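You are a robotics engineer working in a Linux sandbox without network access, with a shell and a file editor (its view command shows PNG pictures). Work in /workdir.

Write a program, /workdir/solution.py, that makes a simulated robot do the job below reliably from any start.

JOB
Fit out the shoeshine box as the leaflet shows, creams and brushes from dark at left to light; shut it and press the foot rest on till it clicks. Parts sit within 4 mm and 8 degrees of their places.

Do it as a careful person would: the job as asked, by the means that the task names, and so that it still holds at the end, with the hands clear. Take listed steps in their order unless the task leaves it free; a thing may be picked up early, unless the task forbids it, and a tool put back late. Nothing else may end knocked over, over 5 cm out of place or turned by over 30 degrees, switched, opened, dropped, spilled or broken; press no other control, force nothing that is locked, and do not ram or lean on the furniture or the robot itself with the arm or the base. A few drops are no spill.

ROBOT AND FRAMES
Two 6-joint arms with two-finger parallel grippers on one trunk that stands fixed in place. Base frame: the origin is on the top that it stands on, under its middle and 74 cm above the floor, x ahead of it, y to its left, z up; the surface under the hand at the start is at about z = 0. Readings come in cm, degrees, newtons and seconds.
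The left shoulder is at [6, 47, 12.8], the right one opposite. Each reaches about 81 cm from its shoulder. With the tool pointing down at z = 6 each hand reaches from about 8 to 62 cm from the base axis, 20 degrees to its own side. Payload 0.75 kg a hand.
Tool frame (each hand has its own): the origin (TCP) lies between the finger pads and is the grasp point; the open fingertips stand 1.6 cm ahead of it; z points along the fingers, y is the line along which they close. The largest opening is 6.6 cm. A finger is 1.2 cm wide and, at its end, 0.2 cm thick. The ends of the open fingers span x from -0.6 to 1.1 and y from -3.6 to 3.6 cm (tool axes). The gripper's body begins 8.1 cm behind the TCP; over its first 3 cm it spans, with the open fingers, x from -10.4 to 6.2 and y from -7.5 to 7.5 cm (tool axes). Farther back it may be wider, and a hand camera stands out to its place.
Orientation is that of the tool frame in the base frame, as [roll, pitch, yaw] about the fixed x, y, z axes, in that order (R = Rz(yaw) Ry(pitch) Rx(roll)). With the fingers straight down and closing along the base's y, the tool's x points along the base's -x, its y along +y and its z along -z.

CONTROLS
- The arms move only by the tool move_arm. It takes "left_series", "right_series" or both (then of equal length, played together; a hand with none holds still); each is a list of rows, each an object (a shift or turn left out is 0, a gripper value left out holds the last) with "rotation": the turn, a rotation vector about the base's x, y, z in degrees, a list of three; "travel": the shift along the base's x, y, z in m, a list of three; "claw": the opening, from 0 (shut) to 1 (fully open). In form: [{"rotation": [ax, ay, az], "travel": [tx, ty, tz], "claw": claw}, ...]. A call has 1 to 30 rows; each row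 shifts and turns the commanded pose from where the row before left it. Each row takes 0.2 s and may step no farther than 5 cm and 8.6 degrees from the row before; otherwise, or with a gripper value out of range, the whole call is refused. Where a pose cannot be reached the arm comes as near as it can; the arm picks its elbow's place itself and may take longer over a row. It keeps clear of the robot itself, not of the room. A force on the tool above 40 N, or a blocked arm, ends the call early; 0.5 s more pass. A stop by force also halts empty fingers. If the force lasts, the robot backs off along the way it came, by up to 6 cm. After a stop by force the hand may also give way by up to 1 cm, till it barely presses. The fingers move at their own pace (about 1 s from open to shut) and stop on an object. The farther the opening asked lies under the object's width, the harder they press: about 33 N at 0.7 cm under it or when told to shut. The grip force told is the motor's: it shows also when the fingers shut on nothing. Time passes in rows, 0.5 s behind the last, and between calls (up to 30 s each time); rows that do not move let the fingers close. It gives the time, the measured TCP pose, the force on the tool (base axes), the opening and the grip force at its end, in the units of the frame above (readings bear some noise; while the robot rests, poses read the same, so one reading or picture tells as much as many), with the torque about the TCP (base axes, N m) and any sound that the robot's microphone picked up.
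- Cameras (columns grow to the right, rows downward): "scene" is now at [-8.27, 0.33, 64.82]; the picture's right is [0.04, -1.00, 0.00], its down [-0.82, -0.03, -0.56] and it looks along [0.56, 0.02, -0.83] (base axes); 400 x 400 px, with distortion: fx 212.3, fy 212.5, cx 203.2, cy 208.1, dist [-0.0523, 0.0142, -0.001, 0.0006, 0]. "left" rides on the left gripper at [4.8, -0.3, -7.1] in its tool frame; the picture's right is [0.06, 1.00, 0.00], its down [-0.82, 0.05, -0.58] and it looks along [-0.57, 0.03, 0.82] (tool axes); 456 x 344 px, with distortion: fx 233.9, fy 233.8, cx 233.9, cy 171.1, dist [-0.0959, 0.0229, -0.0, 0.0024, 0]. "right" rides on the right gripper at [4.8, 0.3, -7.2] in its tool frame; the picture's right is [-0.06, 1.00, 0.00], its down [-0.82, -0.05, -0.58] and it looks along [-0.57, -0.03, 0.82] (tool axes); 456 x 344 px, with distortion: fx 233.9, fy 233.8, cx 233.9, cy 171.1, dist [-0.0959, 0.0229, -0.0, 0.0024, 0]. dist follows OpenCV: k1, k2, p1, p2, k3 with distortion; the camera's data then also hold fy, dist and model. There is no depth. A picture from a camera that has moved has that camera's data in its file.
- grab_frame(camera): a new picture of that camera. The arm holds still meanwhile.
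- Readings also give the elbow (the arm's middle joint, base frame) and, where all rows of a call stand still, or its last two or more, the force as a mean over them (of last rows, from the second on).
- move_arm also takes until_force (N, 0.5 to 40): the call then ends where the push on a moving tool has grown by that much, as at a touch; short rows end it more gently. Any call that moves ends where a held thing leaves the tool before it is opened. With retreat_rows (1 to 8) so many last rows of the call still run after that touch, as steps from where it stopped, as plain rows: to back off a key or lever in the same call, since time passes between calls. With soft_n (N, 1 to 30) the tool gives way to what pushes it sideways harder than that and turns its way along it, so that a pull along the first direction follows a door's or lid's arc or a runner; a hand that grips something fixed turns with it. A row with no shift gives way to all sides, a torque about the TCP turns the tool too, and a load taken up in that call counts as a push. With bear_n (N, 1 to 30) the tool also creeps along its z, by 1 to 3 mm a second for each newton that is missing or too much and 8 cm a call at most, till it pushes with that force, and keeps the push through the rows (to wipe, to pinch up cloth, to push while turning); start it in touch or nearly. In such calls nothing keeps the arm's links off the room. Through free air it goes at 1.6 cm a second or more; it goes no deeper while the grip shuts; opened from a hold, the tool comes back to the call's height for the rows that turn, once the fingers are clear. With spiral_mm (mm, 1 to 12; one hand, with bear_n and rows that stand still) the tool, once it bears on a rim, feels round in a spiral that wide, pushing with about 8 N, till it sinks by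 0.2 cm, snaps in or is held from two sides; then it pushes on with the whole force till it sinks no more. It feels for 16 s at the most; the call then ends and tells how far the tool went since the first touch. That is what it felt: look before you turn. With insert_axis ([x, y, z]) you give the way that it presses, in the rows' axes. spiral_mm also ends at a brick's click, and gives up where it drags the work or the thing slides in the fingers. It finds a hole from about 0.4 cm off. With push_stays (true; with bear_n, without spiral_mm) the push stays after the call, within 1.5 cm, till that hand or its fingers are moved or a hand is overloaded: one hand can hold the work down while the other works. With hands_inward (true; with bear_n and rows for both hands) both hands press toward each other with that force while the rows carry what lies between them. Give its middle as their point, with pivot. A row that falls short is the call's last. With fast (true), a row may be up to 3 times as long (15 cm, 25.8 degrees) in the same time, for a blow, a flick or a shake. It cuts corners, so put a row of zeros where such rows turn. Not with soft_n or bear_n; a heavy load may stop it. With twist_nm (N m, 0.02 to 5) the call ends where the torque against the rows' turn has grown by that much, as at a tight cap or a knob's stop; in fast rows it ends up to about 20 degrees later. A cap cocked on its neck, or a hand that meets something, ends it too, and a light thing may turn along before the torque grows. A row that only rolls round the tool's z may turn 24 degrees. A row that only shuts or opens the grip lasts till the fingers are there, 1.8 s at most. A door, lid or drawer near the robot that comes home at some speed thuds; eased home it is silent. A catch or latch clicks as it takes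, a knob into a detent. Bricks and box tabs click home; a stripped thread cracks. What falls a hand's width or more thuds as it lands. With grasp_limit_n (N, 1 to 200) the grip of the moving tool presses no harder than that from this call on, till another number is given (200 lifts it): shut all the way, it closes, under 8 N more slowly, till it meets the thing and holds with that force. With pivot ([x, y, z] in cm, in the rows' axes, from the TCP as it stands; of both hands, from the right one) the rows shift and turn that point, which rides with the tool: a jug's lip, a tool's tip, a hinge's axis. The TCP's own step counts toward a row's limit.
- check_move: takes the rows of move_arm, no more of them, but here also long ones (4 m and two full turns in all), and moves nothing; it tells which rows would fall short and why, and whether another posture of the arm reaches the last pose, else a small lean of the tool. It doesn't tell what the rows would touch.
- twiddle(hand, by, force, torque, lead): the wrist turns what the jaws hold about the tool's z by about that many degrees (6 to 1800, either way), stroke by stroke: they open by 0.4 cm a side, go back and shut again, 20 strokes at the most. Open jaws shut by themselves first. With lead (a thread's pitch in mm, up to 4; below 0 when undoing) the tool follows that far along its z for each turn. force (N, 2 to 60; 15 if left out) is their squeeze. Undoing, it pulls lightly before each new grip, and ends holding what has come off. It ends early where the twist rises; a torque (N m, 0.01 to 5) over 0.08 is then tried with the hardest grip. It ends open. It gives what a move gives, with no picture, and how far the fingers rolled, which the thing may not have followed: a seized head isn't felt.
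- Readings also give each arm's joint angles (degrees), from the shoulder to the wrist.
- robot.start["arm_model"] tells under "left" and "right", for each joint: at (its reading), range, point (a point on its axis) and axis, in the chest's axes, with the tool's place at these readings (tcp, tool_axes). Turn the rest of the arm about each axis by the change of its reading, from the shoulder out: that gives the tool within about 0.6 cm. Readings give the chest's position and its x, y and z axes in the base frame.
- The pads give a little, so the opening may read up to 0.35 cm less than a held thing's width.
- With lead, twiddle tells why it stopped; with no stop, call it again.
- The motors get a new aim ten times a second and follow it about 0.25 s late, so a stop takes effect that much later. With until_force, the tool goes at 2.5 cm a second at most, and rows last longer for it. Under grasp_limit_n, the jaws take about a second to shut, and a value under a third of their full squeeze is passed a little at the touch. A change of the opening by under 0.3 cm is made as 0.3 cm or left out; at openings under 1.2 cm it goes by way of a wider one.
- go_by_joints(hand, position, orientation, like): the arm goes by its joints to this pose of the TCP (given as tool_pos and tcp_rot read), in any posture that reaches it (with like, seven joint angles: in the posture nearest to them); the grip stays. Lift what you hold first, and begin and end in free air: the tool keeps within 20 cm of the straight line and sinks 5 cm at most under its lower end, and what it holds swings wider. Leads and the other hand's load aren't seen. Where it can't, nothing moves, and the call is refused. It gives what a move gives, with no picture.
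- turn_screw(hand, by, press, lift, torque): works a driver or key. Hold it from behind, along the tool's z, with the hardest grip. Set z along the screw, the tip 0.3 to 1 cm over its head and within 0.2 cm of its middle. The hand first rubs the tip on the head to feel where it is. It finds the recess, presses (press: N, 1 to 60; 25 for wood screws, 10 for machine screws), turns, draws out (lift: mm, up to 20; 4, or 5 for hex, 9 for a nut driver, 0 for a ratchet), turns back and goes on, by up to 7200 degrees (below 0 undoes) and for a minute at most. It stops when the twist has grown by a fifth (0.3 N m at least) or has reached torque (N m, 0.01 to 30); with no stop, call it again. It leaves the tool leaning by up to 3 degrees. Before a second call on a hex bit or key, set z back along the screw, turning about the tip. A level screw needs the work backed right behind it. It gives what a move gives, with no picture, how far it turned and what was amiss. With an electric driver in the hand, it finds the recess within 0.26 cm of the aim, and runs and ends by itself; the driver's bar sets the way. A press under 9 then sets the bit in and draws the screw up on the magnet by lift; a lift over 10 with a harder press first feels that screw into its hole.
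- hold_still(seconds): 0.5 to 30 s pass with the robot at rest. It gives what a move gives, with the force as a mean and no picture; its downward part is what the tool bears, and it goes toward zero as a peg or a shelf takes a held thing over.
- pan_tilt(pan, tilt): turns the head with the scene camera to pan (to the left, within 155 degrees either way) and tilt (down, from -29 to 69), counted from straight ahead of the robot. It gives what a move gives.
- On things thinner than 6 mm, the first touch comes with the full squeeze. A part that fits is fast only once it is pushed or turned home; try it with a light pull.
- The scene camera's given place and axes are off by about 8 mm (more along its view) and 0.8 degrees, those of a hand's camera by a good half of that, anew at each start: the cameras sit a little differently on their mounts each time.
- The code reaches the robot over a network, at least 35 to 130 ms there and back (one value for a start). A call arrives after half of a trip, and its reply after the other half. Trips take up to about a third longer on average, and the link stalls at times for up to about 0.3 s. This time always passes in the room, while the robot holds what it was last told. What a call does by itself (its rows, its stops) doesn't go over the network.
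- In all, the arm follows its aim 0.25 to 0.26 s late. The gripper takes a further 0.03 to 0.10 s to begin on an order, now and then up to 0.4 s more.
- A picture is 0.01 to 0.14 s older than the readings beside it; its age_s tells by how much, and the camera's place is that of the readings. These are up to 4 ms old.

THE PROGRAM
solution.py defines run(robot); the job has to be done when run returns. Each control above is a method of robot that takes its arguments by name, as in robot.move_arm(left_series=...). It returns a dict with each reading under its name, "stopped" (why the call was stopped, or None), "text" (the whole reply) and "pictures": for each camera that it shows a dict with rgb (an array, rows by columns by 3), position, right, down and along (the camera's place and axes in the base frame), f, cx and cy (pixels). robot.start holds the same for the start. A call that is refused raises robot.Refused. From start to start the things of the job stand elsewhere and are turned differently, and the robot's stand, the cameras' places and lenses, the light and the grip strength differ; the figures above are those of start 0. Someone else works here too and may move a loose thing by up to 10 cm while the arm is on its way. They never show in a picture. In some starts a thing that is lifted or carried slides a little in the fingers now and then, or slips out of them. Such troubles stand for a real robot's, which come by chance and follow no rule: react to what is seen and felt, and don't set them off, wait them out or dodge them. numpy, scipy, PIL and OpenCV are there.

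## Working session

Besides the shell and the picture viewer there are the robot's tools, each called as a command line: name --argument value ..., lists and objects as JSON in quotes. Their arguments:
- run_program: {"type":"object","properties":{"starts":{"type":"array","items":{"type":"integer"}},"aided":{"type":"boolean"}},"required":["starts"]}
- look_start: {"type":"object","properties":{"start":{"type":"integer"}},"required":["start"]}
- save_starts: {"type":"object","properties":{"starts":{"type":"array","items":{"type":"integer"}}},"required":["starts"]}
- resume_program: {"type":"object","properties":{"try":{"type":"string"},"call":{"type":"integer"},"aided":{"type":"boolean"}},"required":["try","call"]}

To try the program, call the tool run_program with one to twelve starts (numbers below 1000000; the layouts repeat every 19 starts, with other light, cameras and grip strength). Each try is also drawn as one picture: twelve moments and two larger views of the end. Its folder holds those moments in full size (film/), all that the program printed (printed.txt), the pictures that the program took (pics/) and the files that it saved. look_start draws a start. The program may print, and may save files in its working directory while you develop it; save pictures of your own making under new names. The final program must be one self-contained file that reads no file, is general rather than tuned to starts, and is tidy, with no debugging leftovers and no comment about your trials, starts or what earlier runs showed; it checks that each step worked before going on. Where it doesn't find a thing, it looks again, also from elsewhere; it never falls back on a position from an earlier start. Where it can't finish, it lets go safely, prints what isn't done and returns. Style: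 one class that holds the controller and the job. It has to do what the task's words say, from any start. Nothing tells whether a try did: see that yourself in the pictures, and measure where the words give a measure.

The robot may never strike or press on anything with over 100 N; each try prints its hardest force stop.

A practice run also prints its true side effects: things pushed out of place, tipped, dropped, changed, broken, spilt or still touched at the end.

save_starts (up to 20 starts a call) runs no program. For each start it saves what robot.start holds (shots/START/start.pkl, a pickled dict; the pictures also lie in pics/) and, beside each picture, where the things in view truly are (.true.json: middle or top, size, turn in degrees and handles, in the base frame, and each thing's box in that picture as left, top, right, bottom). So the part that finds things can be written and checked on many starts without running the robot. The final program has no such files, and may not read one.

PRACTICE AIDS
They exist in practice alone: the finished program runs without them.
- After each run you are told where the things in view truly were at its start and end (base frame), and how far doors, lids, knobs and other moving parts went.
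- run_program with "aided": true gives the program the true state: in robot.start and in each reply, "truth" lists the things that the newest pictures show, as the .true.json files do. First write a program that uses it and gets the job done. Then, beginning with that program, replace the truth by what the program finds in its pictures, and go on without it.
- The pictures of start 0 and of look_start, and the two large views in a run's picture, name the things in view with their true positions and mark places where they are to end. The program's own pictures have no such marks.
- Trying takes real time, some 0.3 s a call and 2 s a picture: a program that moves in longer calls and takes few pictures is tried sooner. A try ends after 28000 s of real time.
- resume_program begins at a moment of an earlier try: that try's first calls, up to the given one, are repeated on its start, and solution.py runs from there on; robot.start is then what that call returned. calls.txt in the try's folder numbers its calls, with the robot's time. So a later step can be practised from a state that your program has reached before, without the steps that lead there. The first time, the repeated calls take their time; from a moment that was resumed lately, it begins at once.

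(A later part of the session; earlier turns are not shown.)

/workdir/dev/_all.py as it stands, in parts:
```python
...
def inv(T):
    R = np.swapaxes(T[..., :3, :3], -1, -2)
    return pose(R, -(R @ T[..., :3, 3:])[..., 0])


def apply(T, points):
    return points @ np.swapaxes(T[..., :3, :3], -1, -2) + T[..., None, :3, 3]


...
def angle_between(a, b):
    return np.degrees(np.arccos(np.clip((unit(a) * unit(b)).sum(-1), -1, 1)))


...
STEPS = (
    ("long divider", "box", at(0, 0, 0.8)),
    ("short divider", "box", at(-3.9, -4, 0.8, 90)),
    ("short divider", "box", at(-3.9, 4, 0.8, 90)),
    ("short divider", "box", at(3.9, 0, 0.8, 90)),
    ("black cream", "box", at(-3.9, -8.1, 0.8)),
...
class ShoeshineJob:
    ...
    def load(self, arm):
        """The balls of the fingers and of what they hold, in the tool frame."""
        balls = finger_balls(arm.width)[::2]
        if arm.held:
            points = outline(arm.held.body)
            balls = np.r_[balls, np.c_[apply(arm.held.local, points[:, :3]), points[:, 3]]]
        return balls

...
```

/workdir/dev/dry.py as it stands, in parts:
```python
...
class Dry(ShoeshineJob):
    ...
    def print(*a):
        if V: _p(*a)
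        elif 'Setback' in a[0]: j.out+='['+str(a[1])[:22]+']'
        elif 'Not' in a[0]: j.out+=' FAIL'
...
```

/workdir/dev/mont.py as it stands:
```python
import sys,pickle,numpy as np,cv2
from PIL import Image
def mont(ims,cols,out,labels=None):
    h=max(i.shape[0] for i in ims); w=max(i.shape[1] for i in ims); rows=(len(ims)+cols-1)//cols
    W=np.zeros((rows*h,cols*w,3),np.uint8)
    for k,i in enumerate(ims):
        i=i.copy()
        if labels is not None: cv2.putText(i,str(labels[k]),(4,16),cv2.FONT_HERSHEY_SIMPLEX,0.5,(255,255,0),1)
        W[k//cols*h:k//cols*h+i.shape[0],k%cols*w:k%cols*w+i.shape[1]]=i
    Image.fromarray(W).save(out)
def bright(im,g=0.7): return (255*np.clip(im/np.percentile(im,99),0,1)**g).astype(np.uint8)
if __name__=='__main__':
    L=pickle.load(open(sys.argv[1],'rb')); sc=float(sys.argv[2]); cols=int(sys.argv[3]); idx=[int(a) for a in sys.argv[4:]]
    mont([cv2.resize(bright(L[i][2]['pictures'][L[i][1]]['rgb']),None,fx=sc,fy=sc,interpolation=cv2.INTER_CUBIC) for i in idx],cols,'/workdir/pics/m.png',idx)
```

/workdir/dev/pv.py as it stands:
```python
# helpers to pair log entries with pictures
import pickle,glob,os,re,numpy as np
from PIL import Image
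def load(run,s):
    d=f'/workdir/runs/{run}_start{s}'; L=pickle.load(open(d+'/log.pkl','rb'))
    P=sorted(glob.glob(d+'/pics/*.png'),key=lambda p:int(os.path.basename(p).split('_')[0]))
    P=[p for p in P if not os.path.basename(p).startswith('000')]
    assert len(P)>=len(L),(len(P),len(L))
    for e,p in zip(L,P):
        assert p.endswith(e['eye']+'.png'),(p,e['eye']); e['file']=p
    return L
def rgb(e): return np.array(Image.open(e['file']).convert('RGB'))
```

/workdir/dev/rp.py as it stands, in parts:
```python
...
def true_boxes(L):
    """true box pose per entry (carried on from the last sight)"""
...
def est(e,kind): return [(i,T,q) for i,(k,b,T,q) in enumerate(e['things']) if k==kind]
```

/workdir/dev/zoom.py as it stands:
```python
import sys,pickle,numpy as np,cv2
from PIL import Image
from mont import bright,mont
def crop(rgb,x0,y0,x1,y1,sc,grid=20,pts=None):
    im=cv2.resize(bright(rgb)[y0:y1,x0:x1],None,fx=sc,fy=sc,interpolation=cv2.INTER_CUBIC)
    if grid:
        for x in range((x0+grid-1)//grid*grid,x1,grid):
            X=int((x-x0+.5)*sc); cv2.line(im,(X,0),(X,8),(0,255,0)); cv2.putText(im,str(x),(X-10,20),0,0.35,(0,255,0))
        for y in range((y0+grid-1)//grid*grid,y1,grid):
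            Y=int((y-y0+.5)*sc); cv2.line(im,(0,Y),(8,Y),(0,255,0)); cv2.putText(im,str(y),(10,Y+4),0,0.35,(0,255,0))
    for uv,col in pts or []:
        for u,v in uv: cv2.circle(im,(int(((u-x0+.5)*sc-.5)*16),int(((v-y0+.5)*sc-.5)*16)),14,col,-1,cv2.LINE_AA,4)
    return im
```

```bash
cd /workdir && sed -n 261,510p src/h_skill.py
```

```text
        entry = min((shifted(release @ at(yaw=askew), shift * inward) for shift, askew in rules.entries),
                    key=lambda T: posture_cost(solve(arm, self.aim(thing, step, T, rise))))
        planned = thing.local
        self.park(arm.other)
        self.carry(arm, self.aim(thing, step, entry, rise) @ thing.local)
        self.watch(thing, step, [self.seat_of(step) @ shifted(release, (height - drop) * Z)
                                 for height in (max(rules.gate, drop) + 1, drop, rise)])
        self.check_scene()
        if not self.still_fits(thing, step, release, planned):
            return False
        if norm(twist(inv(self.place_of(thing)) @ self.seat_of(step) @ entry) / (0.4, 0.4, np.inf, 2, 2, 5)) > 1:
            self.glide(arm, self.aim(thing, step, entry, rise - 0.5))
        if np.any(rules.entries):
            self.glide(arm, self.aim(thing, step, entry, rules.gate + 1.4))
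        return True

    def lower(self, thing, step, release):
        """Lower a part that has room around its seat; False if it has slid too far in the fingers."""
        arm, drop, planned = thing.parent, release[2, 3], thing.local
        for height in (4, 1.3):
            self.glide(arm, self.aim(thing, step, release, drop + height))
            self.look_with_both(arm, thing)
            if not self.still_fits(thing, step, release, planned):
                return self.withdraw(thing, step)
        for _ in range(4):
            error = (self.aim(thing, step, release, drop) - arm.pose)[:3, 3]
            if error[2] < -0.2:
                self.nudge(arm, error * (0.7, 0.7, 0.9))
        return True

    def withdraw(self, thing, step):
        """Lift a held part clear of its seat again."""
        self.lift(thing.parent, max(self.rise_for(step) - self.heights(thing, step).min(), 1))
        self.loosen(thing, self.stray(thing))
        self.look_with_both(thing.parent, thing)
        return False

    def work_in(self, thing, step, release):
        """Get a part into its groove or hole, or False if it slides; further tries aim a little to the side."""
        planned = thing.local
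        for attempt in range(4):
            aside = turn(2, self.random.uniform(0, 360)) @ X * 0.06 * attempt
            if self.feel_in(thing, step, shifted(release, aside)):
                return True
            if self.tilt(thing, step, release) > 8 or not self.still_fits(thing, step, release, planned):
                return self.withdraw(thing, step)
        self.withdraw(thing, step)
        raise RuntimeError(f"the {thing.kind} does not go in")

    def tilt(self, thing, step, release):
        return angle_between(self.place_of(thing)[:3, 2], (self.seat_of(step) @ release)[:3, 2])

    def feel_in(self, thing, step, release):
        """Wiggle a part down under a light push; tells whether it went in."""
        arm, gate, drop = thing.parent, HANDLING[thing.kind].gate, release[2, 3]
        self.glide(arm, self.aim(thing, step, release, gate + 1.5))
        self.look_with_both(arm, thing)
        if self.tilt(thing, step, release) > 8:
            return False
        self.glide(arm, self.aim(thing, step, release, gate + 1.0))
        self.nudge(arm, (self.aim(thing, step, release, gate + 0.6) - arm.pose)[:3, 3] * 0.7)
        push, stalls, inside, heights = 0.0, 0, False, self.heights(thing, step)
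        while stalls < (2 if inside else 5) and not (inside and heights.mean() < drop + 0.35):
            depth = min(PUSH, max(heights.mean() - drop, 0) + (0.2 if inside else 0.8))
            self.wiggle(arm, self.aim(thing, step, release, heights.mean() - depth + push))
            progress = heights.mean() - self.heights(thing, step).mean()
            push, stalls = max(depth - progress, 0), stalls + (progress < 0.3)
            if not inside and (self.heights(thing, step).max() < gate + 0.35 or progress < 0.3):
                self.jostle(thing)
                self.look_with_both(arm, thing)
                if self.tilt(thing, step, release) > 8 or not thing.quality and stalls > 2:
                    return False
            heights = self.heights(thing, step)
            wedged = stalls > 1 and heights.max() < gate - 0.35 and heights.min() < gate - 1.2
            inside |= bool(thing.quality) and (heights.max() < max(gate - 0.65, 0.25) or wedged)
        if push > heights.mean() - drop + 0.3:
            self.nudge(arm, (push - heights.mean() + drop) * Z)
        self.jostle(thing)
        return inside

    def unsettle(self, thing):
        """A part that has been let go may have shifted; only one in a groove or hole may stick."""
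        sticks = bool(HANDLING[thing.kind].gate)
        self.loosen(thing, spread((0.15, 0.15, 0.4, 1.5, 1.5, 1.5) if sticks else (0.2, 0.2, 0.03, 0.3, 0.3, 2)))

    def let_go(self, thing, step, release):
        """Open the fingers and lift them clear; the part is expected to sink onto its seat."""
        arm, (_, support, place) = thing.parent, STEPS[step]
        clear = self.aim(thing, step, release, self.rise_for(step))
        local = inv(self.seat_of(step)) @ self.place_of(thing)
        slack = at(*local[:2, 3], 0, np.degrees(np.arctan2(local[1, 0], local[0, 0])))
        seated = place if HANDLING[thing.kind].gate else place @ slack
        opening = self.opening_for(arm.pose, arm.width + 0.1, self.bodies(thing))
        arm.held, thing.step = None, step
        self.reset(thing, self.thing(support), seated, np.zeros((6, 6)))
        self.unsettle(thing)
        self.set_opening(arm, opening)
        self.lift(arm, (clear - arm.pose)[2, 3])
        self.look_with_both(arm, thing)

    def press(self, thing, spot, depth):
        """Push straight down on a spot of a thing with shut fingertips, till it clicks or by some depth."""
        leans = turn(2, np.arange(0, 360, 20))[:, None] @ turn(1, 180 - np.arange(0, 50, 7))
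        leans = (leans.reshape(-1, 1, 3, 3) @ turn(2, np.arange(0, 360, 30))).reshape(-1, 3, 3)
        tools = pose(leans, apply(self.place_of(thing), spot)[0]) @ at(*-TIP)
        costs = np.array([reach_cost(arm, [shifted(tools, h * Z) for h in (0.8, 4)], 1, self.bodies(thing), (0.1, 1))
                          + posture_cost(solve(arm, shifted(tools, -depth * Z))) for arm in self.arms])
        costs += 0.05 * angle_between(leans[:, :, 2], -Z) + self.whim(costs)
        if np.isinf(costs.min()):
            raise RuntimeError(f"no way to press on the {thing.kind}")
        side, k = np.unravel_index(costs.argmin(), costs.shape)
        arm, tool = self.arms[side], inv(self.place_of(thing)) @ tools[k]
        self.draw_back(arm)
        self.park(arm.other)
        self.set_opening(arm, 2)
        self.travel(arm, solve(arm, shifted(self.place_of(thing) @ tool, 4 * Z)))
        self.look(arm.eye, thing)
        self.set_opening(arm, 0)
        for height in (1.5, 0.5):
            self.glide(arm, shifted(self.place_of(thing) @ tool, height * Z))
        pushed = -0.5
        while pushed < depth and not self.clicked:
            self.nudge(arm, -0.5 * Z)
            pushed += 0.5
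        self.nudge(arm, (pushed + 4) * Z)
        self.loosen(thing, spread((0.05, 0.05, 0.4, 1.5, 1.5, 0.5)))
        self.loosen(self.thing("box"), spread((0.15, 0.15, 0, 0, 0, 0.6)))

    # --------------------------------------------------------------- the job

    def misplacement(self, thing):
        """How far a part is off its seat, as a share of what is allowed."""
        rules = HANDLING[thing.kind]
        T = inv(self.seat_of(thing.step)) @ self.place_of(thing)
        T = T @ rules.turns[np.argmax((T @ rules.turns)[:, 0, 0])]
        error = (apply(T, thing.body.centre)[0] - thing.body.centre) * (1, 1, 0.8)
        return max(norm(error) / (0.45 if rules.gate else 0.3), norm(twist(T)[3:] * (1, 1, len(rules.turns) < 3)) / 7)

    def sits_well(self, thing):
        """Whether a part is seen on its seat; if not at once, it is looked at from elsewhere."""
        sights = 0
        for attempt in range(3):
            sights += bool(thing.quality)
            if thing.quality and self.misplacement(thing) < 1:
                return True
            if attempt < 2:
                self.unsettle(thing)
                self.go_and_see(self.seat_of(thing.step)[:3, 3] + thing.body.centre, thing)
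        if not sights:
            self.forget(thing)
            raise RuntimeError(f"the {thing.kind} is not on its seat")
        return self.misplacement(thing) < 1

    def see_home(self, thing):
        """Check a part that has been let go; press it down if it sticks, or if it has to click."""
        well = self.sits_well(thing)
        heights = self.heights(thing, thing.step)
        if thing.kind == "foot rest" and heights.max() < 0.9:
            if not self.clicked:
                self.press(thing, np.array([0, 0, 2.1]), 5.5)
            if not self.clicked:
                raise RuntimeError("the foot rest has not clicked")
            well = True
        elif not well and heights.mean() > 0.3 and heights.max() < HANDLING[thing.kind].gate - 0.1:
            end = foot_corners(thing.body)[heights.argmax()] * (0, 0.5 * ("divider" in thing.kind), 0)
            self.press(thing, end + 2 * thing.body.centre * Z, heights.max() + 1.5)
            thing.quality = None
            well = self.sits_well(thing)
        if not well and (self.misplacement(thing) > 1.5 or self.setbacks < 2
                         and np.isfinite(self.plan_pick(thing, thing.step, self.place_of(thing)).cost)):
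            thing.step = None
            raise RuntimeError(f"the {thing.kind} does not sit right")

    def inspect(self, steps):
        """Look the parts of some steps over once more; a step whose part has shifted is taken up again."""
        parts, box = [thing for thing in self.things if thing.step in steps], self.place_of(self.thing("box"))
        for thing in parts:
            self.unsettle(thing)
        for side in (-7, 7):
            self.go_and_see(apply(box, np.array([0, side, 4]))[0])
        self.done -= {thing.step for thing in parts if self.misplacement(thing) > 1.2}

    def do_step(self, step):
        thing = next((t for t in self.things if t.step == step), None)
        if thing is None:
            held = [arm.held for arm in self.arms if arm.held]
            thing = held[0] if held else self.pick_up(step)
            self.deliver(thing, step)
        self.see_home(thing)
        self.done.add(step)
        if self.inspections and self.done >= set(self.inspections[0]):
            self.inspect(self.inspections.pop(0))

    def recover(self):
        """Get the hands clear and find out where things are."""
        if len(self.things) == 1:
            self.raise_arms()
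        for arm in sorted(self.arms, key=lambda each: each.held is not None):
            self.draw_back(arm)
        for arm in sorted(self.arms, key=lambda each: each.held is not None):
            self.park(arm)
        if not self.surveyed:
            return self.survey()
        for thing in self.things[1:]:
            self.loosen(thing, 0.1 * self.stray(thing))
        self.look(self.head)
        self.take_stock()

    def work(self):
        in_order = False
        while len(self.done) < len(STEPS):
            try:
                if not in_order or self.in_doubt():
                    self.recover()
                in_order = False
                self.do_step(min(set(range(len(STEPS))) - self.done))
                in_order, self.setbacks = True, 0
            except self.troubles as trouble:
                print("Setback:", trouble)
                in_order, self.setbacks = False, self.setbacks + 1
                if self.setbacks > SETBACKS:
                    return

    def withdraw_hands(self):
        """Set down whatever is still held, and bring both hands clear."""
        for _ in range(3):
            try:
                for arm in self.arms:
                    self.draw_back(arm)
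                for arm in self.arms:
                    if arm.held:
                        self.set_down(arm)
                        self.draw_back(arm)
                for arm in self.arms:
                    self.park(arm)
                return
            except self.troubles as trouble:
                print("Setback:", trouble)

    def run(self):
        self.work()
        self.withdraw_hands()
        left = [kind for step, (kind, _, _) in enumerate(STEPS) if step not in self.done]
        print("Not in place: " + ", ".join(left) if left else "The shoeshine box is fitted out.")


def run(robot):
    ShoeshineJob(robot).run()
```

```bash
cd /workdir && cp -r src dev/src_ctx8 && cat dev/rp.py && cat dev/s5.py dev/sum.py dev/ed.py && ls runs | tail -20
```

```text
exec(open('/workdir/dev/lib.py').read())
from pv import load,rgb
ALL={**SHAPES,**{'+'+k:v for k,v in STANDS.items()}}
def unname(n): return STANDS[n[1:]] if n[0]=='+' else shape(SHAPES[n[1:]].solids+STANDS[n[1:]].solids) if n[0]=='*' else SHAPES[n]
def restore(run,s,n):
    job=ShoeshineJob.__new__(ShoeshineJob); job.__dict__=pickle.load(open(f'/workdir/runs/{run}_start{s}/ckpt{n}.pkl','rb'))
    for t in job.nodes:
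        if hasattr(t,'body'): t.body=unname(t.body)
    return job
def moves(run,s): return pickle.load(open(f'/workdir/runs/{run}_start{s}/moves.pkl','rb'))
def entry(run,s,n,_c={}):
    if (run,s) not in _c: _c[run,s]=load(run,s)
    return min(_c[run,s],key=lambda e:abs(e['n']-n))
def entry_cam(e): return camera({**e['pic'],'rgb':rgb(e)})
def entry_items(e,without=()):
    W=inv(e['C']); items=[(unname(b),T) for i,(k,b,T,f) in enumerate(e['things']) if i not in without]
    for n,(q,w,P,F,U,*_) in zip(HANDS,e['arms']):
        g=.06 if n==e['eye'] else .25
        b=[(fingers_shape(round(w,1),g),P),(link_shape(PALM,3*g),P),(link_shape(FOREARM,6*g),F),(link_shape(UPPER_ARM,6*g),U)]
        items+=b[:1] if n==e['eye'] else b
    return [(b,W@T) for b,T in items]
def overlay(e,kinds,box=None,sc=2,gamma=1.0):
    cam=entry_cam(e); pts=[]
    for i,(k,b,T,q) in enumerate(e['things']):
        if k in kinds: pts.append((trace(cam,unname(b),inv(e['C'])@T,entry_items(e,[i])).pixel,(0,255,0)))
    im=(255*(rgb(e)/255.)**gamma).astype(np.uint8)
    return crop(im,*(box or (0,0,im.shape[1],im.shape[0])),sc,0,pts)
NAMES={'black brush':'black shine brush','cream brush':'cream shine brush','black cream':'black shoe cream','brown cream':'brown shoe cream','white cream':'white shoe cream','long divider':'long divider','lid':'shoeshine lid','foot rest':'foot rest','shoe horn':'shoe horn','dauber':'round dauber','short divider':'short divider'}
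def true_boxes(L):
    """true box pose per entry (carried on from the last sight)"""
    B=at(47,-.5,.9); out=[]
    for e in L:
        T={t['name']:t for t in e['truth'] or []}
        if 'shoeshine box' in T: t=T['shoeshine box']; B=at(*t['centre'][:2],.9,t['yaw']-90)@at(0,-.3)
        elif 'long divider' in T and abs(T['long divider']['centre'][2]-3.7)<.05: t=T['long divider']; B=at(*t['centre'][:2],.9,t['yaw']-90)
        out.append(B)
    return out
def est(e,kind): return [(i,T,q) for i,(k,b,T,q) in enumerate(e['things']) if k==kind]
# landing stats of jars/brushes: s5.py RUN
from rp import *
import re
for run in sys.argv[1:]:
  R=collections=None; rows={}
  for d in sorted(glob.glob(f'/workdir/runs/{run}_start*')):
    s=int(d.split('start')[1]); L=load(run,s); B=true_boxes(L); last=None; step=None; put=None
    for l in open(d+'/dev.txt'):
        if l.startswith('STEP'): step=int(l.split()[1])
        if l.startswith(' put'): put=l.split()[1][0]; pre=None; got=False
        m=re.match(r'\s+(nudge|glide|wiggle) (\d+) \[(.*?)\]',l)
        if m: pre=(int(m[2]),np.array(m[3].split(),float))
        m=re.match(r'  sits (\w+) (\S+) \[(.*?)\]',l)
        if m and put and step in range(4,9) and pre:
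            k=STEPS[step][0]
            for e,b in zip(L,B):
                t=[t for t in e['truth'] or [] if t['name']==NAMES[k]]
                if e['n']>pre[0] and t:
                    err=apply(inv(b@STEPS[step][2]),np.array(t[0]['centre']))[0][:2]
                    rows.setdefault(step,[]).append('%d%s pre(%5.2f %5.2f %4.2f) true(%5.2f %5.2f) est(%5.2f %5.2f) %s'%(s,put,*pre[1][:3],*err,*np.array(m[3].split(),float)[:2],'<<' if norm(err)>.33 else '')); break
            put=None
  for st in sorted(rows):
    print(STEPS[st][0]); r=rows[st]
    for i in range(0,len(r),2): print('  ',' | '.join(r[i:i+2]))
import sys,re
# sum.py RUN START [from call] [to call]: events only
lo,hi=(list(map(int,sys.argv[3:]))+[0,10**6][len(sys.argv)-3:])[:2]; n=0
for l in open(f'/workdir/runs/{sys.argv[1]}_start{sys.argv[2]}/dev.txt'):
    m=re.match(r'\s*(look|glide|nudge|wiggle|holds|adopt|forget|RECOVER|anchor|press|!!) (\d+)',l) or re.search(r'(call) (\d+)',l)
    if m: n=int(m[2])
    if not lo<=n<=hi or hi==10**6 and l.split()[0] in('look','glide','nudge','wiggle','found','anchor','press') : continue
    l=re.sub(r'\s+',' ',l).replace('[ ','[').replace(' ]',']').replace(', ',' ').replace("'",'')
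    l=re.sub(r'(?<![0-9])0\.(?=[0-9])','.',l); print(l[:int(135 if '!!' not in l else 330)])
import glob
def rep(old,new,count=1):
    hits=[f for f in sorted(glob.glob('/workdir/src/*.py')) if old in open(f).read()]
    assert len(hits)==1,(hits,old[:80])
    s=open(hits[0]).read(); assert count==0 or s.count(old)==count,(s.count(old),old[:80])
    open(hits[0],'w').write(s.replace(old,new))
def between(a,b,new):
    hits=[f for f in sorted(glob.glob('/workdir/src/*.py')) if a in open(f).read()]
    assert len(hits)==1,(hits,a[:80])
    s=open(hits[0]).read(); assert s.count(a)==1,a; i=s.index(a); j=s.index(b,i+1) if b else len(s)
    open(hits[0],'w').write(s[:i]+new+s[j:])
017_start11
017_start12
017_start13
017_start14
017_start15
017_start16
018_start17
018_start18
018_start19
018_start21
018_start27
018_start32
019_start18
019_start19
019_start32
019_start40
019_start41
019_start42
019_start43
019_start44
```

```bash
cd /workdir && for s in 18 19 32 40 41 42 43 44; do echo -n "$s: "; grep -E "^STEP|felt" runs/019_start$s/dev.txt | awk '/^STEP/{printf " |%s:",$2} /felt/{printf "%s", substr($2,1,1)}'; echo; done; cd dev && python3 s5.py 019
```

```text
18:  |0:T |1:T |2:T |3:T |4: |5: |6: |7: |8: |9:T |10: |10:T |11:T |12:T |13:T
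19:  |0:T |1:T |2:T |3:FFFF |3:FFFF |3:FFFF |3:T |4: |5: |6: |7: |8: |9:T |10:T |11:T |12:T |13:T
32:  |0:T |1:T |2:T |3:T |4: |5: |6: |6: |6: |7: |8: |9: |9:T |10:T |11: |11: |11:T |12:T |13:T
40:  |0:T |1:T |2:T |3:T |4: |5: |5: |6: |7: |8: |9:T |10:T |11:T |12:T |13:T
41:  |0:T |1:T |2:T |3:T |4: |5: |5: |6: |7: |8: |9:T |10:T |11:FFFF |11:T |12:T |13:T
42:  |0:T |1:T |2:T |3:T |4: |5: |6: |7: |8: |2: |2: |2: |2: |2: |2: |2: |2: |2:
43:  |0:FT |1:T |2:T |3:T |4: |5: |6: |7: |8: |9:T |10:T |11:FT |12:T |13:T
44:  |0:T |1:T |2:T |3:T |4: |5: |6: |7: |7: |7: |7: |7: |7: |7: |7: |7:
black cream
   18r pre( 0.17  0.11 0.67) true( 0.10  0.00) est( 0.11  0.03)  | 19r pre( 0.01 -0.06 0.59) true( 0.10 -0.10) est(-0.07 -0.11) 
   32r pre( 0.02  0.11 0.61) true( 0.00  0.20) est(-0.01  0.16)  | 40r pre(-0.07 -0.04 0.65) true( 0.00  0.10) est(-0.00  0.10) 
   41r pre(-0.01  0.08 0.09) true( 0.00  0.10) est(-0.04  0.06)  | 42r pre( 0.07 -0.05 0.25) true( 0.20  0.00) est( 0.08 -0.00) 
   43r pre( 0.00  0.01 0.09) true( 0.00  0.00) est(-0.04 -0.03)  | 44r pre(-0.01 -0.07 0.16) true( 0.00  0.00) est( 0.02 -0.06) 
brown cream
   18l pre( 0.07  0.05 0.30) true( 0.10  0.00) est( 0.15  0.05)  | 19l pre( 0.05  0.08 0.08) true( 0.20  0.10) est( 0.11  0.08) 
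   32l pre(-0.02  0.08 0.51) true( 0.00  0.10) est(-0.04  0.08)  | 40l pre( 0.04  0.02 0.16) true( 0.10  0.00) est( 0.06  0.03) 
   41l pre( 0.17  0.30 0.50) true( 0.30  0.40) est( 0.26  0.44) << | 41r pre( 0.02  0.03 0.08) true( 0.00  0.10) est(-0.02  0.09) 
   42l pre( 0.23 -0.05 0.63) true( 0.20  0.00) est( 0.16  0.04)  | 43l pre( 0.07 -0.05 0.07) true( 0.00  0.00) est( 0.07 -0.05) 
   44l pre( 0.03 -0.06 0.25) true( 0.00 -0.10) est( 0.05 -0.08) 
white cream
   18l pre(-0.09 -0.07 0.36) true(-0.10 -0.10) est(-0.10 -0.13)  | 19l pre( 0.03  0.06 0.04) true( 0.10 -0.10) est( 0.17 -0.01) 
   32l pre( 0.24 -0.16 0.70) true( 0.40 -0.20) est( 0.38 -0.20) << | 32l pre( 0.01 -0.10 0.68) true( 0.00 -0.20) est( 0.00 -0.19) 
   40l pre( 0.05  0.02 0.13) true( 0.10 -0.10) est( 0.14 -0.08)  | 41l pre(-0.04 -0.04 0.61) true( 0.00 -0.20) est( 0.04 -0.20) 
   42l pre( 0.01 -0.11 0.19) true( 0.00 -0.10) est( 0.03 -0.05)  | 43l pre(-0.04  0.02 0.12) true(-0.10 -0.10) est(-0.10 -0.07) 
   44l pre(-0.06  0.16 0.27) true(-0.10  0.00) est(-0.10  0.03) 
black brush
   18r pre( 0.07 -0.03 1.30) true(-0.10  0.05) est(-0.06  0.08)  | 19r pre( 0.07 -0.02 1.19) true(-0.10  0.05) est(-0.15  0.07) 
   32r pre( 0.10  0.00 1.19) true(-0.10 -0.05) est(-0.03  0.01)  | 40r pre( 0.13 -0.11 0.55) true( 0.00 -0.05) est( 0.03 -0.01) 
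   41r pre( 0.14  0.00 1.08) true(-0.10  0.25) est(-0.08  0.24)  | 42r pre(-0.10 -0.03 0.92) true(-0.20  0.05) est(-0.23 -0.00) 
   43r pre( 0.05  0.06 0.76) true(-0.10  0.25) est(-0.23  0.28)  | 44r pre(-0.23  0.17 0.70) true(-0.40  0.35) est(-0.49  0.28) <<
cream brush
   18l pre(-0.17  0.09 0.85) true(-0.20  0.05) est(-0.19  0.10)  | 19l pre( 0.05  0.05 0.79) true( 0.00  0.15) est(-0.01  0.17) 
   32l pre(-0.04 -0.05 0.80) true(-0.20 -0.05) est(-0.18 -0.04)  | 40l pre(-0.03  0.02 0.85) true( 0.00 -0.15) est(-0.01 -0.11) 
   41l pre( 0.05 -0.03 1.04) true( 0.00  0.05) est(-0.01  0.05)  | 42l pre( 0.09  0.12 0.44) true( 0.00  0.05) est(-0.03  0.08) 
   43l pre( 0.19 -0.05 1.24) true( 0.00 -0.15) est(-0.00 -0.10) 
```

```bash
cd /workdir && for s in 18 19 32 40 41 42 43 44; do awk -v s=$s '/^STEP/{st=$2} /^ put/{if(st==7||st==8) print s, st, $0}' runs/019_start$s/dev.txt | sed 's/  */ /g' | cut -c1-70; done; python3 dev/sum.py 019 19 130 215 | cut -c1-130
```

```text
18 7 put right [ 0. 0. 1.11 0. -6. 0. ] p[50.9 -9.9 6.3] z[ 0.1 0.16 -
18 8 put left [ 0. 0. 0.71 -9.42 -0. 179.75] p[50.8 7.6 6.2] z[ 0.1 -0
19 7 put right [ 0. 0. 1.11 -9.42 -0. 179.75] p[51.1 -8.1 6.5] z[ 0.11
19 8 put left [ 0. 0. 0.71 0. -6. 0. ] p[51. 8.2 6.2] z[ 0.1 -0.17 -0.
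32 7 put right [ 0. 0. 1.11 0. -6. 0. ] p[50.1 -9.9 6.1] z[ 0.11 0.16 
32 8 put left [ 0. 0. 0.71 0. -6. 0. ] p[50.3 7.6 6.4] z[ 0.1 -0.32 -0
40 7 put right [ 0. 0. 0.71 0. -6. 0. ] p[ 50.3 -10.9 6.1] z[ 0.11 -0.
40 7 put right [ 0. 0. 0.71 0. -6. 0. ] p[ 50.3 -10.9 6.1] z[ 0.11 -0.
40 8 put left [ 0. 0. 0.71 -9.42 -0. 179.75] p[50.5 7.4 6.2] z[ 0.09 -
41 7 put right [ 0. 0. 1.11 -9.42 -0. 179.75] p[51. -8.7 6.5] z[ 0.11 
41 8 put left [ 0. 0. 1.11 0. -6. 0. ] p[51.2 5.5 6.7] z[ 0.1 -0.34 -0
42 7 put right [ 0. 0. 1.11 -9.42 -0. 179.75] p[50.5 -9.8 6.5] z[ 0.11
42 8 put left [ 0. 0. 0.71 0. -6. 0. ] p[50.5 7.6 6.2] z[ 0.1 -0.17 -0
43 7 put right [ 0. 0. 0.71 -9.42 -0. 179.75] p[50.7 -8.3 6.1] z[ 0.1 
43 8 put left [ 0. 0. 1.11 0. -6. 0. ] p[50.6 5.6 6.7] z[ 0.1 -0.3 -0.
44 7 put right [ 0. 0. 0.71 -9.42 -0. 179.75] p[ 50. -10.8 6. ] z[ 0.1
 look 132 left box .61 | q .72 [.15 -.79 8.91 -.14 -.05 .5] bad: [] 
 look 133 right box .63 | q .43 [.15 -.79 8.93 -.17 -.43 .2] bad: [] 
 glide 134 [.04 -.65 5.27 .19 .18 .12] F [4.1 4.7 1.1] .47 
 glide 135 [-.18 -.08 5.09 .4 .19 -.1] F [5.1 6.2 -.2] .47 
 look 136 left box .59 | q .74 [-.19 -.1 5.07 .32 .3 -.04] bad: [] 
 look 137 right box .51 | q .47 [-.2 -.09 5.1 .34 .24 -.13] bad: [] 
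 glide 138 [-.05 -0. 4.91 -.03 .24 .09] F [5.1 4.8 1.5] .47 
 nudge 139 [-.01 .03 4.92 -.02 .14 .1] F [3.6 4.4 -.3] .47 
 wiggle 140 [.06 .07 4.23 -.41 -.16 -.08] F [-.5 -2.3 -.8] .47 
 look 141 left box .57 | q .68 [.04 .05 4.23 -.22 -.08 -.03] bad: [] 
 look 142 right box .56 | q .55 [.06 .08 4.25 -.19 -.16 -.18] bad: [] 
 wiggle 143 [.04 .09 3.33 .27 .01 -.01] F [-1.8 -3.0 -2.3] .47 
 look 144 left box .57 | q .68 [-0. .06 3.33 .16 .15 .07] bad: [] 
 look 145 right box .67 | q .56 [-.04 .07 3.36 -.01 .14 .05] bad: [] 
 wiggle 146 [.03 .03 2.57 -.06 .18 -.07] F [-2.1 -1.8 -.2] .47 
 wiggle 147 [.02 .07 1.59 -.06 .08 .02] F [-1.6 -2.5 -1.4] .47 
 wiggle 148 [.05 -.07 .94 -.35 -.22 -.06] F [.6 .5 .5] .47 
 wiggle 149 [.08 -.11 .22 -.26 -.02 -.01] F [.4 .7 .5] .47 
 felt True h .24 box [47.04 -.5 -.15] 
 look 152 left box .61 | q .80 [-.08 .02 .08 .01 1.23 .1] bad: [] 
 look 153 right box .65 | q .68 [-.05 .02 .09 0. 1.33 .11] bad: [] 
 sits True .19 [-.05 .02 .09 0. 1.33 .11] 
STEP 2 short divider call 153 clock 282.9 cpu 36 
 plan left .18 p[40.1 21. 4.8] z[.5 0. -.87] cam[-.9 -0. -.5] [-47. 12. 117. 38. 36. -76.] 
 look 157 scene box .66 | None None bad: [] 
 look 158 left box .63 | q .62 [39.07 21.04 .91 -0. -.08 -90.06] bad: [] 
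 look 160 left box .65 | q .58 [39.07 21.03 .92 .01 -.17 -90.08] bad: [] 
 holds 165 left width .5 miss [.18 .21 0. -.23 .44 .85] 
 look 167 left box .72 | q .74 [38.92 21.02 3.93 -.89 .01 -89.] bad: [] 
 put left [0. 0. .1 0. 0. 180.] p[44.4 3.5 5.7] z[.52 -0. -.86] cam[-.9 -0. -.5] [-57. 39. 70. 31. 57. -71.] 
 look 172 right box .58 | q .55 [-.05 -1. 8.72 .24 1.81 179.96] bad: [] 
 look 173 left box .68 | q .82 [-.15 -1.09 8.71 -.34 -1.63 -179.88] bad: [] 
 glide 174 [.13 -.7 8.16 .88 -.04 -179.77] F [2.3 -3.8 1.0] .47 
 glide 175 [-.06 -.58 5.39 -.31 -.35 179.6] F [1.0 -.7 1.0] .47 
 glide 176 [.13 -.11 5.13 .22 .5 -179.75] F [3.8 -5.6 -.3] .47 
 look 177 right box .60 | q .70 [.15 -.14 5.12 .35 1.13 -179.55] bad: [] 
 look 178 left box .66 | q .61 [.12 -.18 5.06 .42 1.13 -179.48] bad: [] 
 glide 179 [.02 -.09 4.97 .22 -.23 -179.94] F [4.2 -6.5 .3] .47 
 nudge 180 [.13 -.04 4.76 .22 -.22 -179.96] F [4.3 -5.2 .0] .47 
 wiggle 181 [0. .1 3.96 .18 -.35 -179.93] F [-1.3 2.0 -1.6] .47 
 look 182 right box .59 | q .67 [.02 .09 4. .68 .4 -179.62] bad: [] 
 look 183 left box .52 | q .79 [.02 .06 3.95 .78 .27 -179.53] bad: [] 
 wiggle 184 [-.07 -.05 3.89 -.07 .36 179.91] F [-2.0 2.1 5.4] .47 
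 look 185 right box .59 | q .69 [-.01 -.05 3.92 .89 .29 -179.78] bad: [] 
 look 186 left box .50 | q .74 [-.03 -.12 3.88 .88 .1 -179.8] bad: [] 
 wiggle 187 [-0. 0. 3.72 .33 .37 -179.98] F [1.1 -1.4 1.4] .47 
 look 188 right box .58 | q .71 [.04 -.01 3.72 .9 .57 -179.73] bad: [] 
 look 189 left box .49 | q .85 [.03 -.06 3.68 .8 .38 -179.81] bad: [] 
 wiggle 190 [.16 .13 3.04 1.73 .92 -179.89] F [-1.5 3.0 -1.0] .47 
 look 191 right box .57 | q .60 [.13 .11 3.02 1.8 1.02 -179.75] bad: [] 
 look 192 left box .51 | q None [.12 .06 2.97 1.81 .77 -179.79] bad: [] 
 felt True h 3.00 box [47.09 -.52 -.15] 
 look 195 right box .56 | q .70 [.08 -.02 .14 .21 -1.42 -.14] bad: [] 
 look 196 left box .70 | q .85 [.09 -.01 .13 .15 -1.3 -.33] bad: [] 
 sits True .25 [.09 -.01 .13 .15 -1.3 -.33] 
STEP 3 short divider call 196 clock 346.5 cpu 41 
 plan left 4.13 p[35.6 31.1 4.5] z[.5 -0. -.87] cam[.9 -0. .5] [-39. -3. 139. 44. 27. 105.] 
 look 200 scene box .65 | None None bad: [] 
 look 201 left box .75 | q .59 [39.11 31.15 .89 .01 -.08 89.74] bad: [] 
 look 203 left box None | q .76 [39.1 31.15 .89 .01 -.08 89.81] bad: [] 
 holds 207 left width .47 miss [-.01 .11 -0. -.74 .68 .6] 
 look 209 left box None | q .71 [39.7 31.07 4.83 -.51 -.9 91.55] bad: [] 
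 way 1.59 p[0. 3.4 3.6] z[0. -.48 -.87] cam[0. -.9 .5] -> p[-0. -1.7 3.9] z[0. .64 -.77] cam[-0. -.8 -.6] at [42. 7. 14. 4. -9. 7.
 look 213 left box .67 | q .90 [41.97 6.87 13.97 3. -9.57 6.77] bad: [] 
 plan right 1.59 p[41.6 4.9 17.7] z[.05 .68 -.73] cam[.2 -.7 -.7] [48. 34. 60. 32. 54. -64.] 
```

```bash
cd /workdir && python3 dev/sum.py 019 19 222 275 | grep -v "^ look" | cut -c1-130; python3 - <<'E'
import os; os.chdir('/workdir/dev')
exec(open('rp.py').read())
L=load('019',19); B=true_boxes(L)
for e,b in zip(L,B):
    if 228<=e['n']<=280:
        ts=[t for t in e['truth'] or [] if t['name']=='short divider' and t['centre'][0]>48]
        if ts and e['eye']=='left':
            t=ts[0]; print(e['n'],apply(inv(b@STEPS[3][2]),np.array(t['centre']))[0].round(2),{k:v for k,v in t.items() if k not in('name','centre','box')})
E
```

```text
 put right [0. 0. 1.5 0. 0. 180.] p[49.3 -.5 7.1] z[.65 0. -.76] cam[-.8 -0. -.7] [57. 48. 55. -40. 59. 71.] 
 glide 230 [.26 .97 5.39 .03 -.09 -179.44] F [-.2 .3 1.6] .47 
 glide 231 [-.08 .02 5.58 .56 -.03 179.86] F [-4.1 -5.7 -1.4] .47 
 glide 234 [.01 .15 4.46 -.61 .52 -179.67] F [4.3 6.7 .2] .47 
 nudge 235 [-.13 .07 4.5 -.61 .53 -179.87] F [1.5 1.8 -1.5] .47 
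 wiggle 236 [-0. -.04 4.05 -.09 -.42 179.61] F [-1.0 2.5 2.6] .47 
 wiggle 239 [-.03 -.05 3.86 -.57 .17 -179.96] F [-3.0 -4.4 2.1] .47 
 wiggle 242 [-.01 -.04 3.85 .94 -.48 179.71] F [-2.7 -2.7 3.1] .5 
 wiggle 245 [-0. -.03 3.84 1.56 -.14 179.84] F [-3.1 -.9 4.3] .5 
 wiggle 248 [-.08 -.04 3.84 2.47 .09 179.86] F [-3.1 -1.9 3.8] .5 
 wiggle 251 [-.11 -.02 3.84 -2.71 -.08 -179.95] F [-6.9 -6.4 2.2] .5 
 felt False h 3.85 box [47.04 -.48 -.11] 
 glide 254 [-.11 -.04 5.28 .3 -.19 179.91] F [4.1 5.3 -1.3] .47 
 glide 257 [-.07 -.03 5.39 -.45 -.23 179.86] F [-.7 -.3 .3] .47 
 nudge 258 [0. -.01 5.16 -.6 .39 179.91] F [-.3 .7 1.7] .47 
 wiggle 259 [-.06 .02 3.94 -.92 .06 179.68] F [1.5 2.0 -1.1] .47 
 wiggle 262 [-.06 0. 3.8 -1.17 1.35 179.7] F [-3.5 -2.1 4.5] .5 
 wiggle 265 [-.07 -.03 3.78 1.17 -2.29 -179.75] F [-5.3 -5.4 5.3] .5 
 wiggle 268 [-.1 -.01 3.75 -1.05 2.24 179.96] F [-6.3 -7.2 4.7] .5 
 wiggle 271 [-.12 -.01 3.73 -1.15 2.18 179.38] F [-3.9 -6.6 1.8] .5 
 wiggle 274 [-.13 -.02 3.71 -1.2 2.28 179.97] F [-5.6 -6.7 4.8] .5 
228 [ 0.2  0.9 10.7] {'size': [0.6, 7.0, 4.0], 'yaw': -90.0, 'tilt': 0, 'foot_top_z': [10.4, 14.4]}
232 [-0.1  0.   7.5] {'size': [0.6, 7.0, 4.0], 'yaw': -89.0, 'tilt': 0, 'foot_top_z': [7.1, 11.2]}
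237 [ 0.  -0.1  5.9] {'size': [0.6, 7.0, 4.0], 'yaw': -90.0, 'tilt': 0, 'foot_top_z': [5.6, 9.7]}
240 [ 0.  -0.1  5.7] {'size': [0.6, 7.0, 4.0], 'yaw': -89.0, 'tilt': 1, 'foot_top_z': [5.4, 9.5]}
243 [ 0.  -0.1  5.8] {'size': [0.6, 7.0, 4.0], 'yaw': -89.0, 'tilt': 1, 'foot_top_z': [5.4, 9.5]}
246 [ 0.  -0.1  5.7] {'size': [0.6, 7.0, 4.0], 'yaw': -89.0, 'tilt': 1, 'foot_top_z': [5.4, 9.5]}
249 [ 0.  -0.1  5.7] {'size': [0.6, 7.0, 4.0], 'yaw': -89.0, 'tilt': 1, 'foot_top_z': [5.4, 9.5]}
252 [ 0.  -0.1  5.7] {'size': [0.6, 7.0, 4.0], 'yaw': -89.0, 'tilt': 1, 'foot_top_z': [5.4, 9.5]}
255 [ 0.  -0.1  7.2] {'size': [0.6, 7.0, 4.0], 'yaw': -87.0, 'tilt': 2, 'foot_top_z': [6.8, 10.9]}
260 [0.  0.  5.9] {'size': [0.6, 7.0, 4.0], 'yaw': -87.0, 'tilt': 3, 'foot_top_z': [5.5, 9.7]}
263 [ 0.  -0.1  5.7] {'size': [0.6, 7.0, 4.0], 'yaw': -88.0, 'tilt': 3, 'foot_top_z': [5.3, 9.6]}
266 [0.  0.  5.7] {'size': [0.6, 7.0, 4.0], 'yaw': -88.0, 'tilt': 3, 'foot_top_z': [5.2, 9.5]}
269 [0.  0.  5.7] {'size': [0.6, 7.0, 4.0], 'yaw': -88.0, 'tilt': 3, 'foot_top_z': [5.2, 9.5]}
272 [0.  0.1 5.6] {'size': [0.6, 7.0, 4.0], 'yaw': -88.0, 'tilt': 3, 'foot_top_z': [5.2, 9.5]}
275 [0.  0.1 5.6] {'size': [0.6, 7.0, 4.0], 'yaw': -88.0, 'tilt': 3, 'foot_top_z': [5.1, 9.5]}
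278 [0.2 0.  8. ] {'size': [0.6, 7.0, 4.0], 'yaw': -86.0, 'tilt': 3, 'foot_top_z': [7.6, 11.7]}
```

```bash
cd /workdir && grep -n "^STEP 11" runs/019_start41/dev.txt runs/019_start43/dev.txt; awk '/^STEP 11/{f=1} /^STEP 12/{f=0} f' runs/019_start41/dev.txt | grep -E "put|wiggle|felt|nudge|Setback|holds" | sed 's/  */ /g; s/\[ /[/g' | cut -c1-110 | head -60; python3 - <<'E'
import os; os.chdir('/workdir/dev')
exec(open('rp.py').read())
L=load('019',41); B=true_boxes(L)
for e,b in zip(L,B):
    if e['step']==11:
        ts=[t for t in e['truth'] or [] if t['name']=='round dauber' and t['centre'][0]<48]
        if ts and e['eye']=='left':
            t=ts[0]; i,T,q=[x for x in est(e,'dauber') if x[1][0,3]<48][0]; S=[T for k,_,T,_ in e['things'] if k=='box'][0]@STEPS[11][2]
            print(e['n'],apply(inv(b@STEPS[11][2]),np.array(t['centre']))[0].round(2),t['tilt'],'est c',apply(inv(S)@T,np.array([0,0,4.55]))[0].round(2),'%.1f'%angle_between(T[:3,2],Z),q and round(q,2))
E
```

```text
runs/019_start41/dev.txt:466:STEP 11 dauber call 614 clock 1146.5 cpu 118
runs/019_start41/dev.txt:581:STEP 11 dauber call 730 clock 1324.5 cpu 133
runs/019_start43/dev.txt:472:STEP 11 dauber call 597 clock 1035.0 cpu 117
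 holds 623 left width 2.34 miss [-0.05 0.02 -0.07 0.03 -0.06 0.18]
 put left [0. 0. 0.1 0. 0. 165. ] p[44.6 14.1 9.4] z[-0.05 -0.18 -0.98] cam[0.3 0.9 -0.2] [-36. 30. 74. -11. 7
 nudge 636 [-0.07 -0.06 3.3 -0.02 -0.36 164.66] F [3.2, -2.3, 0.0] 2.34
 wiggle 637 [0.14 0.09 2.47 -0.27 -0.01 165.15] F [-0.8, 0.8, -0.6] 2.34
 wiggle 640 [0.23 -0.21 2.47 -0.79 3. 165.17] F [-1.0, 1.8, 9.4] 2.34
 wiggle 643 [0.28 -0.18 2.49 -1.18 2.24 165.05] F [2.4, 0.3, 7.1] 2.34
 wiggle 646 [0.24 -0.13 2.49 -1.48 1.99 165.1 ] F [-0.8, 0.5, 3.1] 2.34
 wiggle 649 [0.18 -0.11 2.52 -1.6 2.12 165.09] F [-1.3, 1.1, 2.8] 2.34
 wiggle 652 [0.22 -0.03 2.53 -2.25 1.1 165.24] F [-1.0, 1.0, 4.8] 2.34
 felt False h 2.62 box [47.66 -0.82 -0.94]
 nudge 659 [0.02 0.13 3.1 0.62 0.36 164.74] F [-0.2, -0.7, 0.9] 2.34
 wiggle 660 [0.18 0.04 2.48 -0.09 0.66 165.14] F [-2.8, 1.2, 0.8] 2.34
 wiggle 663 [0.18 -0.15 2.49 -0.03 2.39 165.05] F [-1.0, 0.9, 11.1] 2.34
 wiggle 666 [0.24 -0.16 2.52 -0.19 2.22 165.08] F [1.3, 1.2, 7.9] 2.34
 wiggle 669 [0.21 -0.12 2.53 -0.24 2.07 164.99] F [-1.1, 1.4, 6.3] 2.34
 wiggle 672 [0.21 -0.08 2.53 -0.42 1.91 165.04] F [0.3, 0.7, 8.4] 2.34
 wiggle 675 [0.18 -0.11 2.49 -0.78 1.85 164.94] F [1.0, 0.9, 6.8] 2.34
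 felt False h 2.58 box [47.68 -0.85 -0.89]
 nudge 682 [0.11 -0.13 3.6 -0.77 0.27 165.3 ] F [-1.2, 1.0, 0.2] 2.34
 wiggle 683 [-0.15 -0.11 2.56 -0.45 0.36 164.97] F [-0.7, 1.9, -1.0] 2.34
 wiggle 686 [0.08 -0.25 2.52 -1.03 0.47 165.01] F [-1.4, 1.7, 8.0] 2.34
 wiggle 689 [0.11 -0.14 2.55 -1.04 -1.69 165.2 ] F [-1.0, 1.3, 6.4] 2.34
 wiggle 692 [0.16 -0.14 2.57 -1.62 -2.3 165.17] F [-1.1, 1.8, 4.9] 2.34
 wiggle 695 [0.12 -0.11 2.57 -1.35 -2.52 165.06] F [-1.7, 1.9, 5.2] 2.34
 wiggle 698 [0.08 -0.13 2.53 -1.6 -2.61 164.82] F [0.4, 1.1, 6.8] 2.34
 felt False h 2.64 box [47.68 -0.84 -0.86]
 nudge 705 [0.42 -0.32 3.44 -1.04 1.06 165.18] F [4.9, -3.3, -0.8] 2.34
 wiggle 706 [0.04 -0.31 2.56 -1.05 0.93 164.81] F [0.5, -0.3, 0.6] 2.34
 wiggle 709 [0.37 -0.44 2.54 -2.47 0.11 165.3 ] F [0.0, 0.5, 8.6] 2.34
 wiggle 712 [0.37 -0.48 2.56 -2.76 1.04 165.09] F [1.2, -0.9, 4.2] 2.34
 wiggle 715 [0.22 -0.28 2.56 -2.93 1.18 165.12] F [0.6, 0.2, 5.4] 2.34
 wiggle 718 [0.3 -0.2 2.56 -3.77 -0.05 164.78] F [0.3, -0.6, 4.6] 2.34
 wiggle 721 [0.34 -0.22 2.55 -4.14 -0.18 165.12] F [1.2, 0.6, 7.2] 2.34
 felt False h 2.64 box [47.67 -0.86 -0.88]
## Setback: the dauber does not go in
 put left [0. 0. 0.1 0. 0. 165. ] p[44.7 14. 9.3] z[-0.08 -0.19 -0.98] cam[0.2 0.9 -0.2] [-36. 31. 72. -12. 75
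 nudge 740 [0.01 0.07 3.2 -0.14 -0.37 165.16] F [0.6, 0.4, 1.4] 2.34
 wiggle 741 [-0.02 -0.04 2.02 0.01 -0.22 165.16] F [-0.9, 1.1, -2.6] 2.34
 wiggle 744 [0.02 -0.13 0.97 0.41 -0.03 164.8 ] F [1.5, -0.7, -0.1] 2.34
 wiggle 747 [0.08 -0.26 0.35 0.02 1.45 164.91] F [-2.0, 1.3, 2.0] 2.34
 felt True h 0.37 box [47.66 -0.91 -0.8 ]
630 [-0.3 -0.1 13.9] 3 est c [-0.34  0.01 13.92] 2.6 0.56
634 [0.2 0.1 8.5] 1 est c [0.31 0.34 8.58] 6.2 0.48
639 [-0.1  0.   7. ] 7 est c [0.04 0.21 7.05] 1.5 0.65
642 [ 0.1 -0.1  7. ] 7 est c [0.19 0.13 7.06] 1.6 0.52
645 [ 0.1 -0.1  7. ] 7 est c [0.2  0.13 7.08] 1.5 0.51
648 [ 0.  -0.1  7. ] 6 est c [0.12 0.18 7.09] 1.7 0.53
651 [ 0.  -0.1  7. ] 6 est c [0.09 0.21 7.1 ] 1.5 0.51
654 [-0.1 -0.1  7. ] 6 est c [0.07 0.2  7.11] 2.1 0.54
657 [-0.1  0.   8.8] 6 est c [0.07 0.29 8.83] 0.4 0.52
662 [0. 0. 7.] 7 est c [0.12 0.21 7.07] 1.3 0.5
665 [ 0.1 -0.1  7. ] 7 est c [0.2  0.14 7.09] 1.4 0.56
668 [ 0.1 -0.1  7. ] 7 est c [0.21 0.16 7.1 ] 1.4 0.55
671 [ 0.1 -0.1  7. ] 6 est c [0.18 0.15 7.09] 1.3 0.52
674 [ 0.1 -0.1  7. ] 6 est c [0.19 0.16 7.1 ] 1.3 0.54
677 [ 0.  -0.1  7. ] 6 est c [0.15 0.24 7.11] 0.8 0.47
680 [-0.3 -0.1  8.3] 7 est c [-0.21  0.01  8.34] 4.5 0.58
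685 [-0.3 -0.1  7. ] 3 est c [-0.23  0.13  7.09] 0.5 0.53
688 [-0.1 -0.2  7.1] 3 est c [-0.01 -0.01  7.1 ] 1.3 0.63
691 [ 0.  -0.3  7.1] 3 est c [ 0.02 -0.06  7.12] 1.9 0.59
694 [ 0.  -0.3  7.1] 2 est c [ 0.01 -0.07  7.12] 2.0 0.62
697 [-0.1 -0.3  7.1] 2 est c [-0.01 -0.08  7.11] 2.1 0.6
700 [-0.1 -0.3  7.1] 2 est c [-0.06 -0.07  7.12] 2.5 0.66
703 [ 0.  -0.1  8.2] 4 est c [0.02 0.1  8.2 ] 0.8 0.51
708 [-0.1 -0.3  7.1] 4 est c [-0.02 -0.    7.14] 1.2 0.64
711 [ 0.2 -0.5  7.1] 4 est c [ 0.2  -0.23  7.12] 1.7 0.5
714 [ 0.1 -0.5  7.1] 4 est c [ 0.19 -0.2   7.13] 2.0 0.51
717 [ 0.  -0.3  7. ] 4 est c [ 0.06 -0.02  7.13] 2.5 0.54
720 [ 0.  -0.3  7. ] 4 est c [ 0.07 -0.02  7.12] 2.8 0.53
723 [ 0.  -0.4  7. ] 4 est c [ 0.08 -0.05  7.11] 3.0 0.52
726 [-0.3 -0.1 13.5] 4 est c [-0.2   0.08 13.55] 2.6 0.45
734 [-0.2 -0.2 12.7] 2 est c [-0.22 -0.06 12.78] 1.5 0.59
738 [0.  0.  8.8] 1 est c [-0.02  0.18  8.86] 0.4 0.68
743 [0.  0.  6.6] 0 est c [-0.07  0.13  6.65] 0.1 0.68
746 [ 0.  -0.1  5.4] 1 est c [-0.04 -0.02  5.52] 0.9 0.7
751 [ 0.1 -0.1  4.9] 0 est c [ 0.   -0.04  4.92] 0.8 0.39
```

```bash
cd /workdir/dev && cat v2.py lib.py | head -60 && python3 v2.py 5 "019 41 633 dauber" "019 41 638 dauber" "019 41 656 dauber" "019 41 657 dauber"
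```

```text
# v2.py SCALE "RUN START N kind" ... zoomed on the kind's instance nearest the picture's centre
from rp import *
sc=int(sys.argv[1]); ims=[]; W=450//sc; H=450//sc
for a in sys.argv[2:]:
    r,s,n,k=a.split(' ',3); e=entry(r,int(s),int(n)); cam=entry_cam(e); kinds=k.split(',')
    P=[project(cam,apply(inv(e['C'])@T,SHAPES[kinds[0]].centre))[0] for i,T,q in est(e,kinds[0])]
    c=min(P,key=lambda p:norm(p-(228,120))); w,h=cam.size
    x,y=np.clip(c-(W//2,H//2),0,(max(w-W,0),max(h-H,0))).astype(int)
    ims.append(overlay(e,kinds,(x,y,min(x+W,w),min(y+H,h)),sc=sc))
mont(ims,3,'../pics/m.png',sys.argv[2:])
import sys,pickle,json,time,glob,os
_src=''.join(open(f).read() for f in sorted(glob.glob('/workdir/src/[a-y]_*.py')))
open('/workdir/dev/_all.py','w').write(_src)
exec(compile(_src,'/workdir/dev/_all.py','exec'))
from zoom import crop
from mont import mont
np.set_printoptions(precision=2,suppress=True,linewidth=220)
def start(s): return pickle.load(open(f'/workdir/shots/{s}/start.pkl','rb'))
def truth(s): return json.load(open(f'/workdir/shots/{s}/pics/000_scene.true.json'))['things']
LAYOUT=[('table',0,0,0,0),('board',50.5,3.85,0,0),('box',47,-.5,.9,0),('lid',50.5,-29.8,.9,90),('long divider',63,-1,.9,0),('short divider',39,21,.9,90),('short divider',39,26,.9,90),('short divider',39,31,.9,90),('black cream',49,30.5,.9,0),('brown cream',49,38.5,.9,0),('white cream',49,22.5,.9,0),('black brush',63.2,37.5,.9,0),('cream brush',56,37.5,.9,0),('dauber',56.5,21,.9,0),('dauber',56.5,27,.9,0),('shoe horn',39,39,.9,0),('foot rest',63.3,23.1,.9,0)]
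def leaflet(s):
    t=[t for t in truth(s) if 'leaflet' in t['name']][0]; return at(*t['centre'][:2],0,t['yaw']-90)
def layout(s): return [(k,at(*v)) for k,*v in LAYOUT]+[('leaflet',leaflet(s))]
def draw(rgb,fits,box=None,sc=1):
    pts=[]
    for f in fits:
        if f is not None: e=f.edges; pts+=[(e.pixel[e.found>0.4],(0,255,0)),(e.pixel[e.found<=0.4],(255,0,255))]
    return crop(rgb,*(box or (0,0,rgb.shape[1],rgb.shape[0])),sc,0,pts)
```

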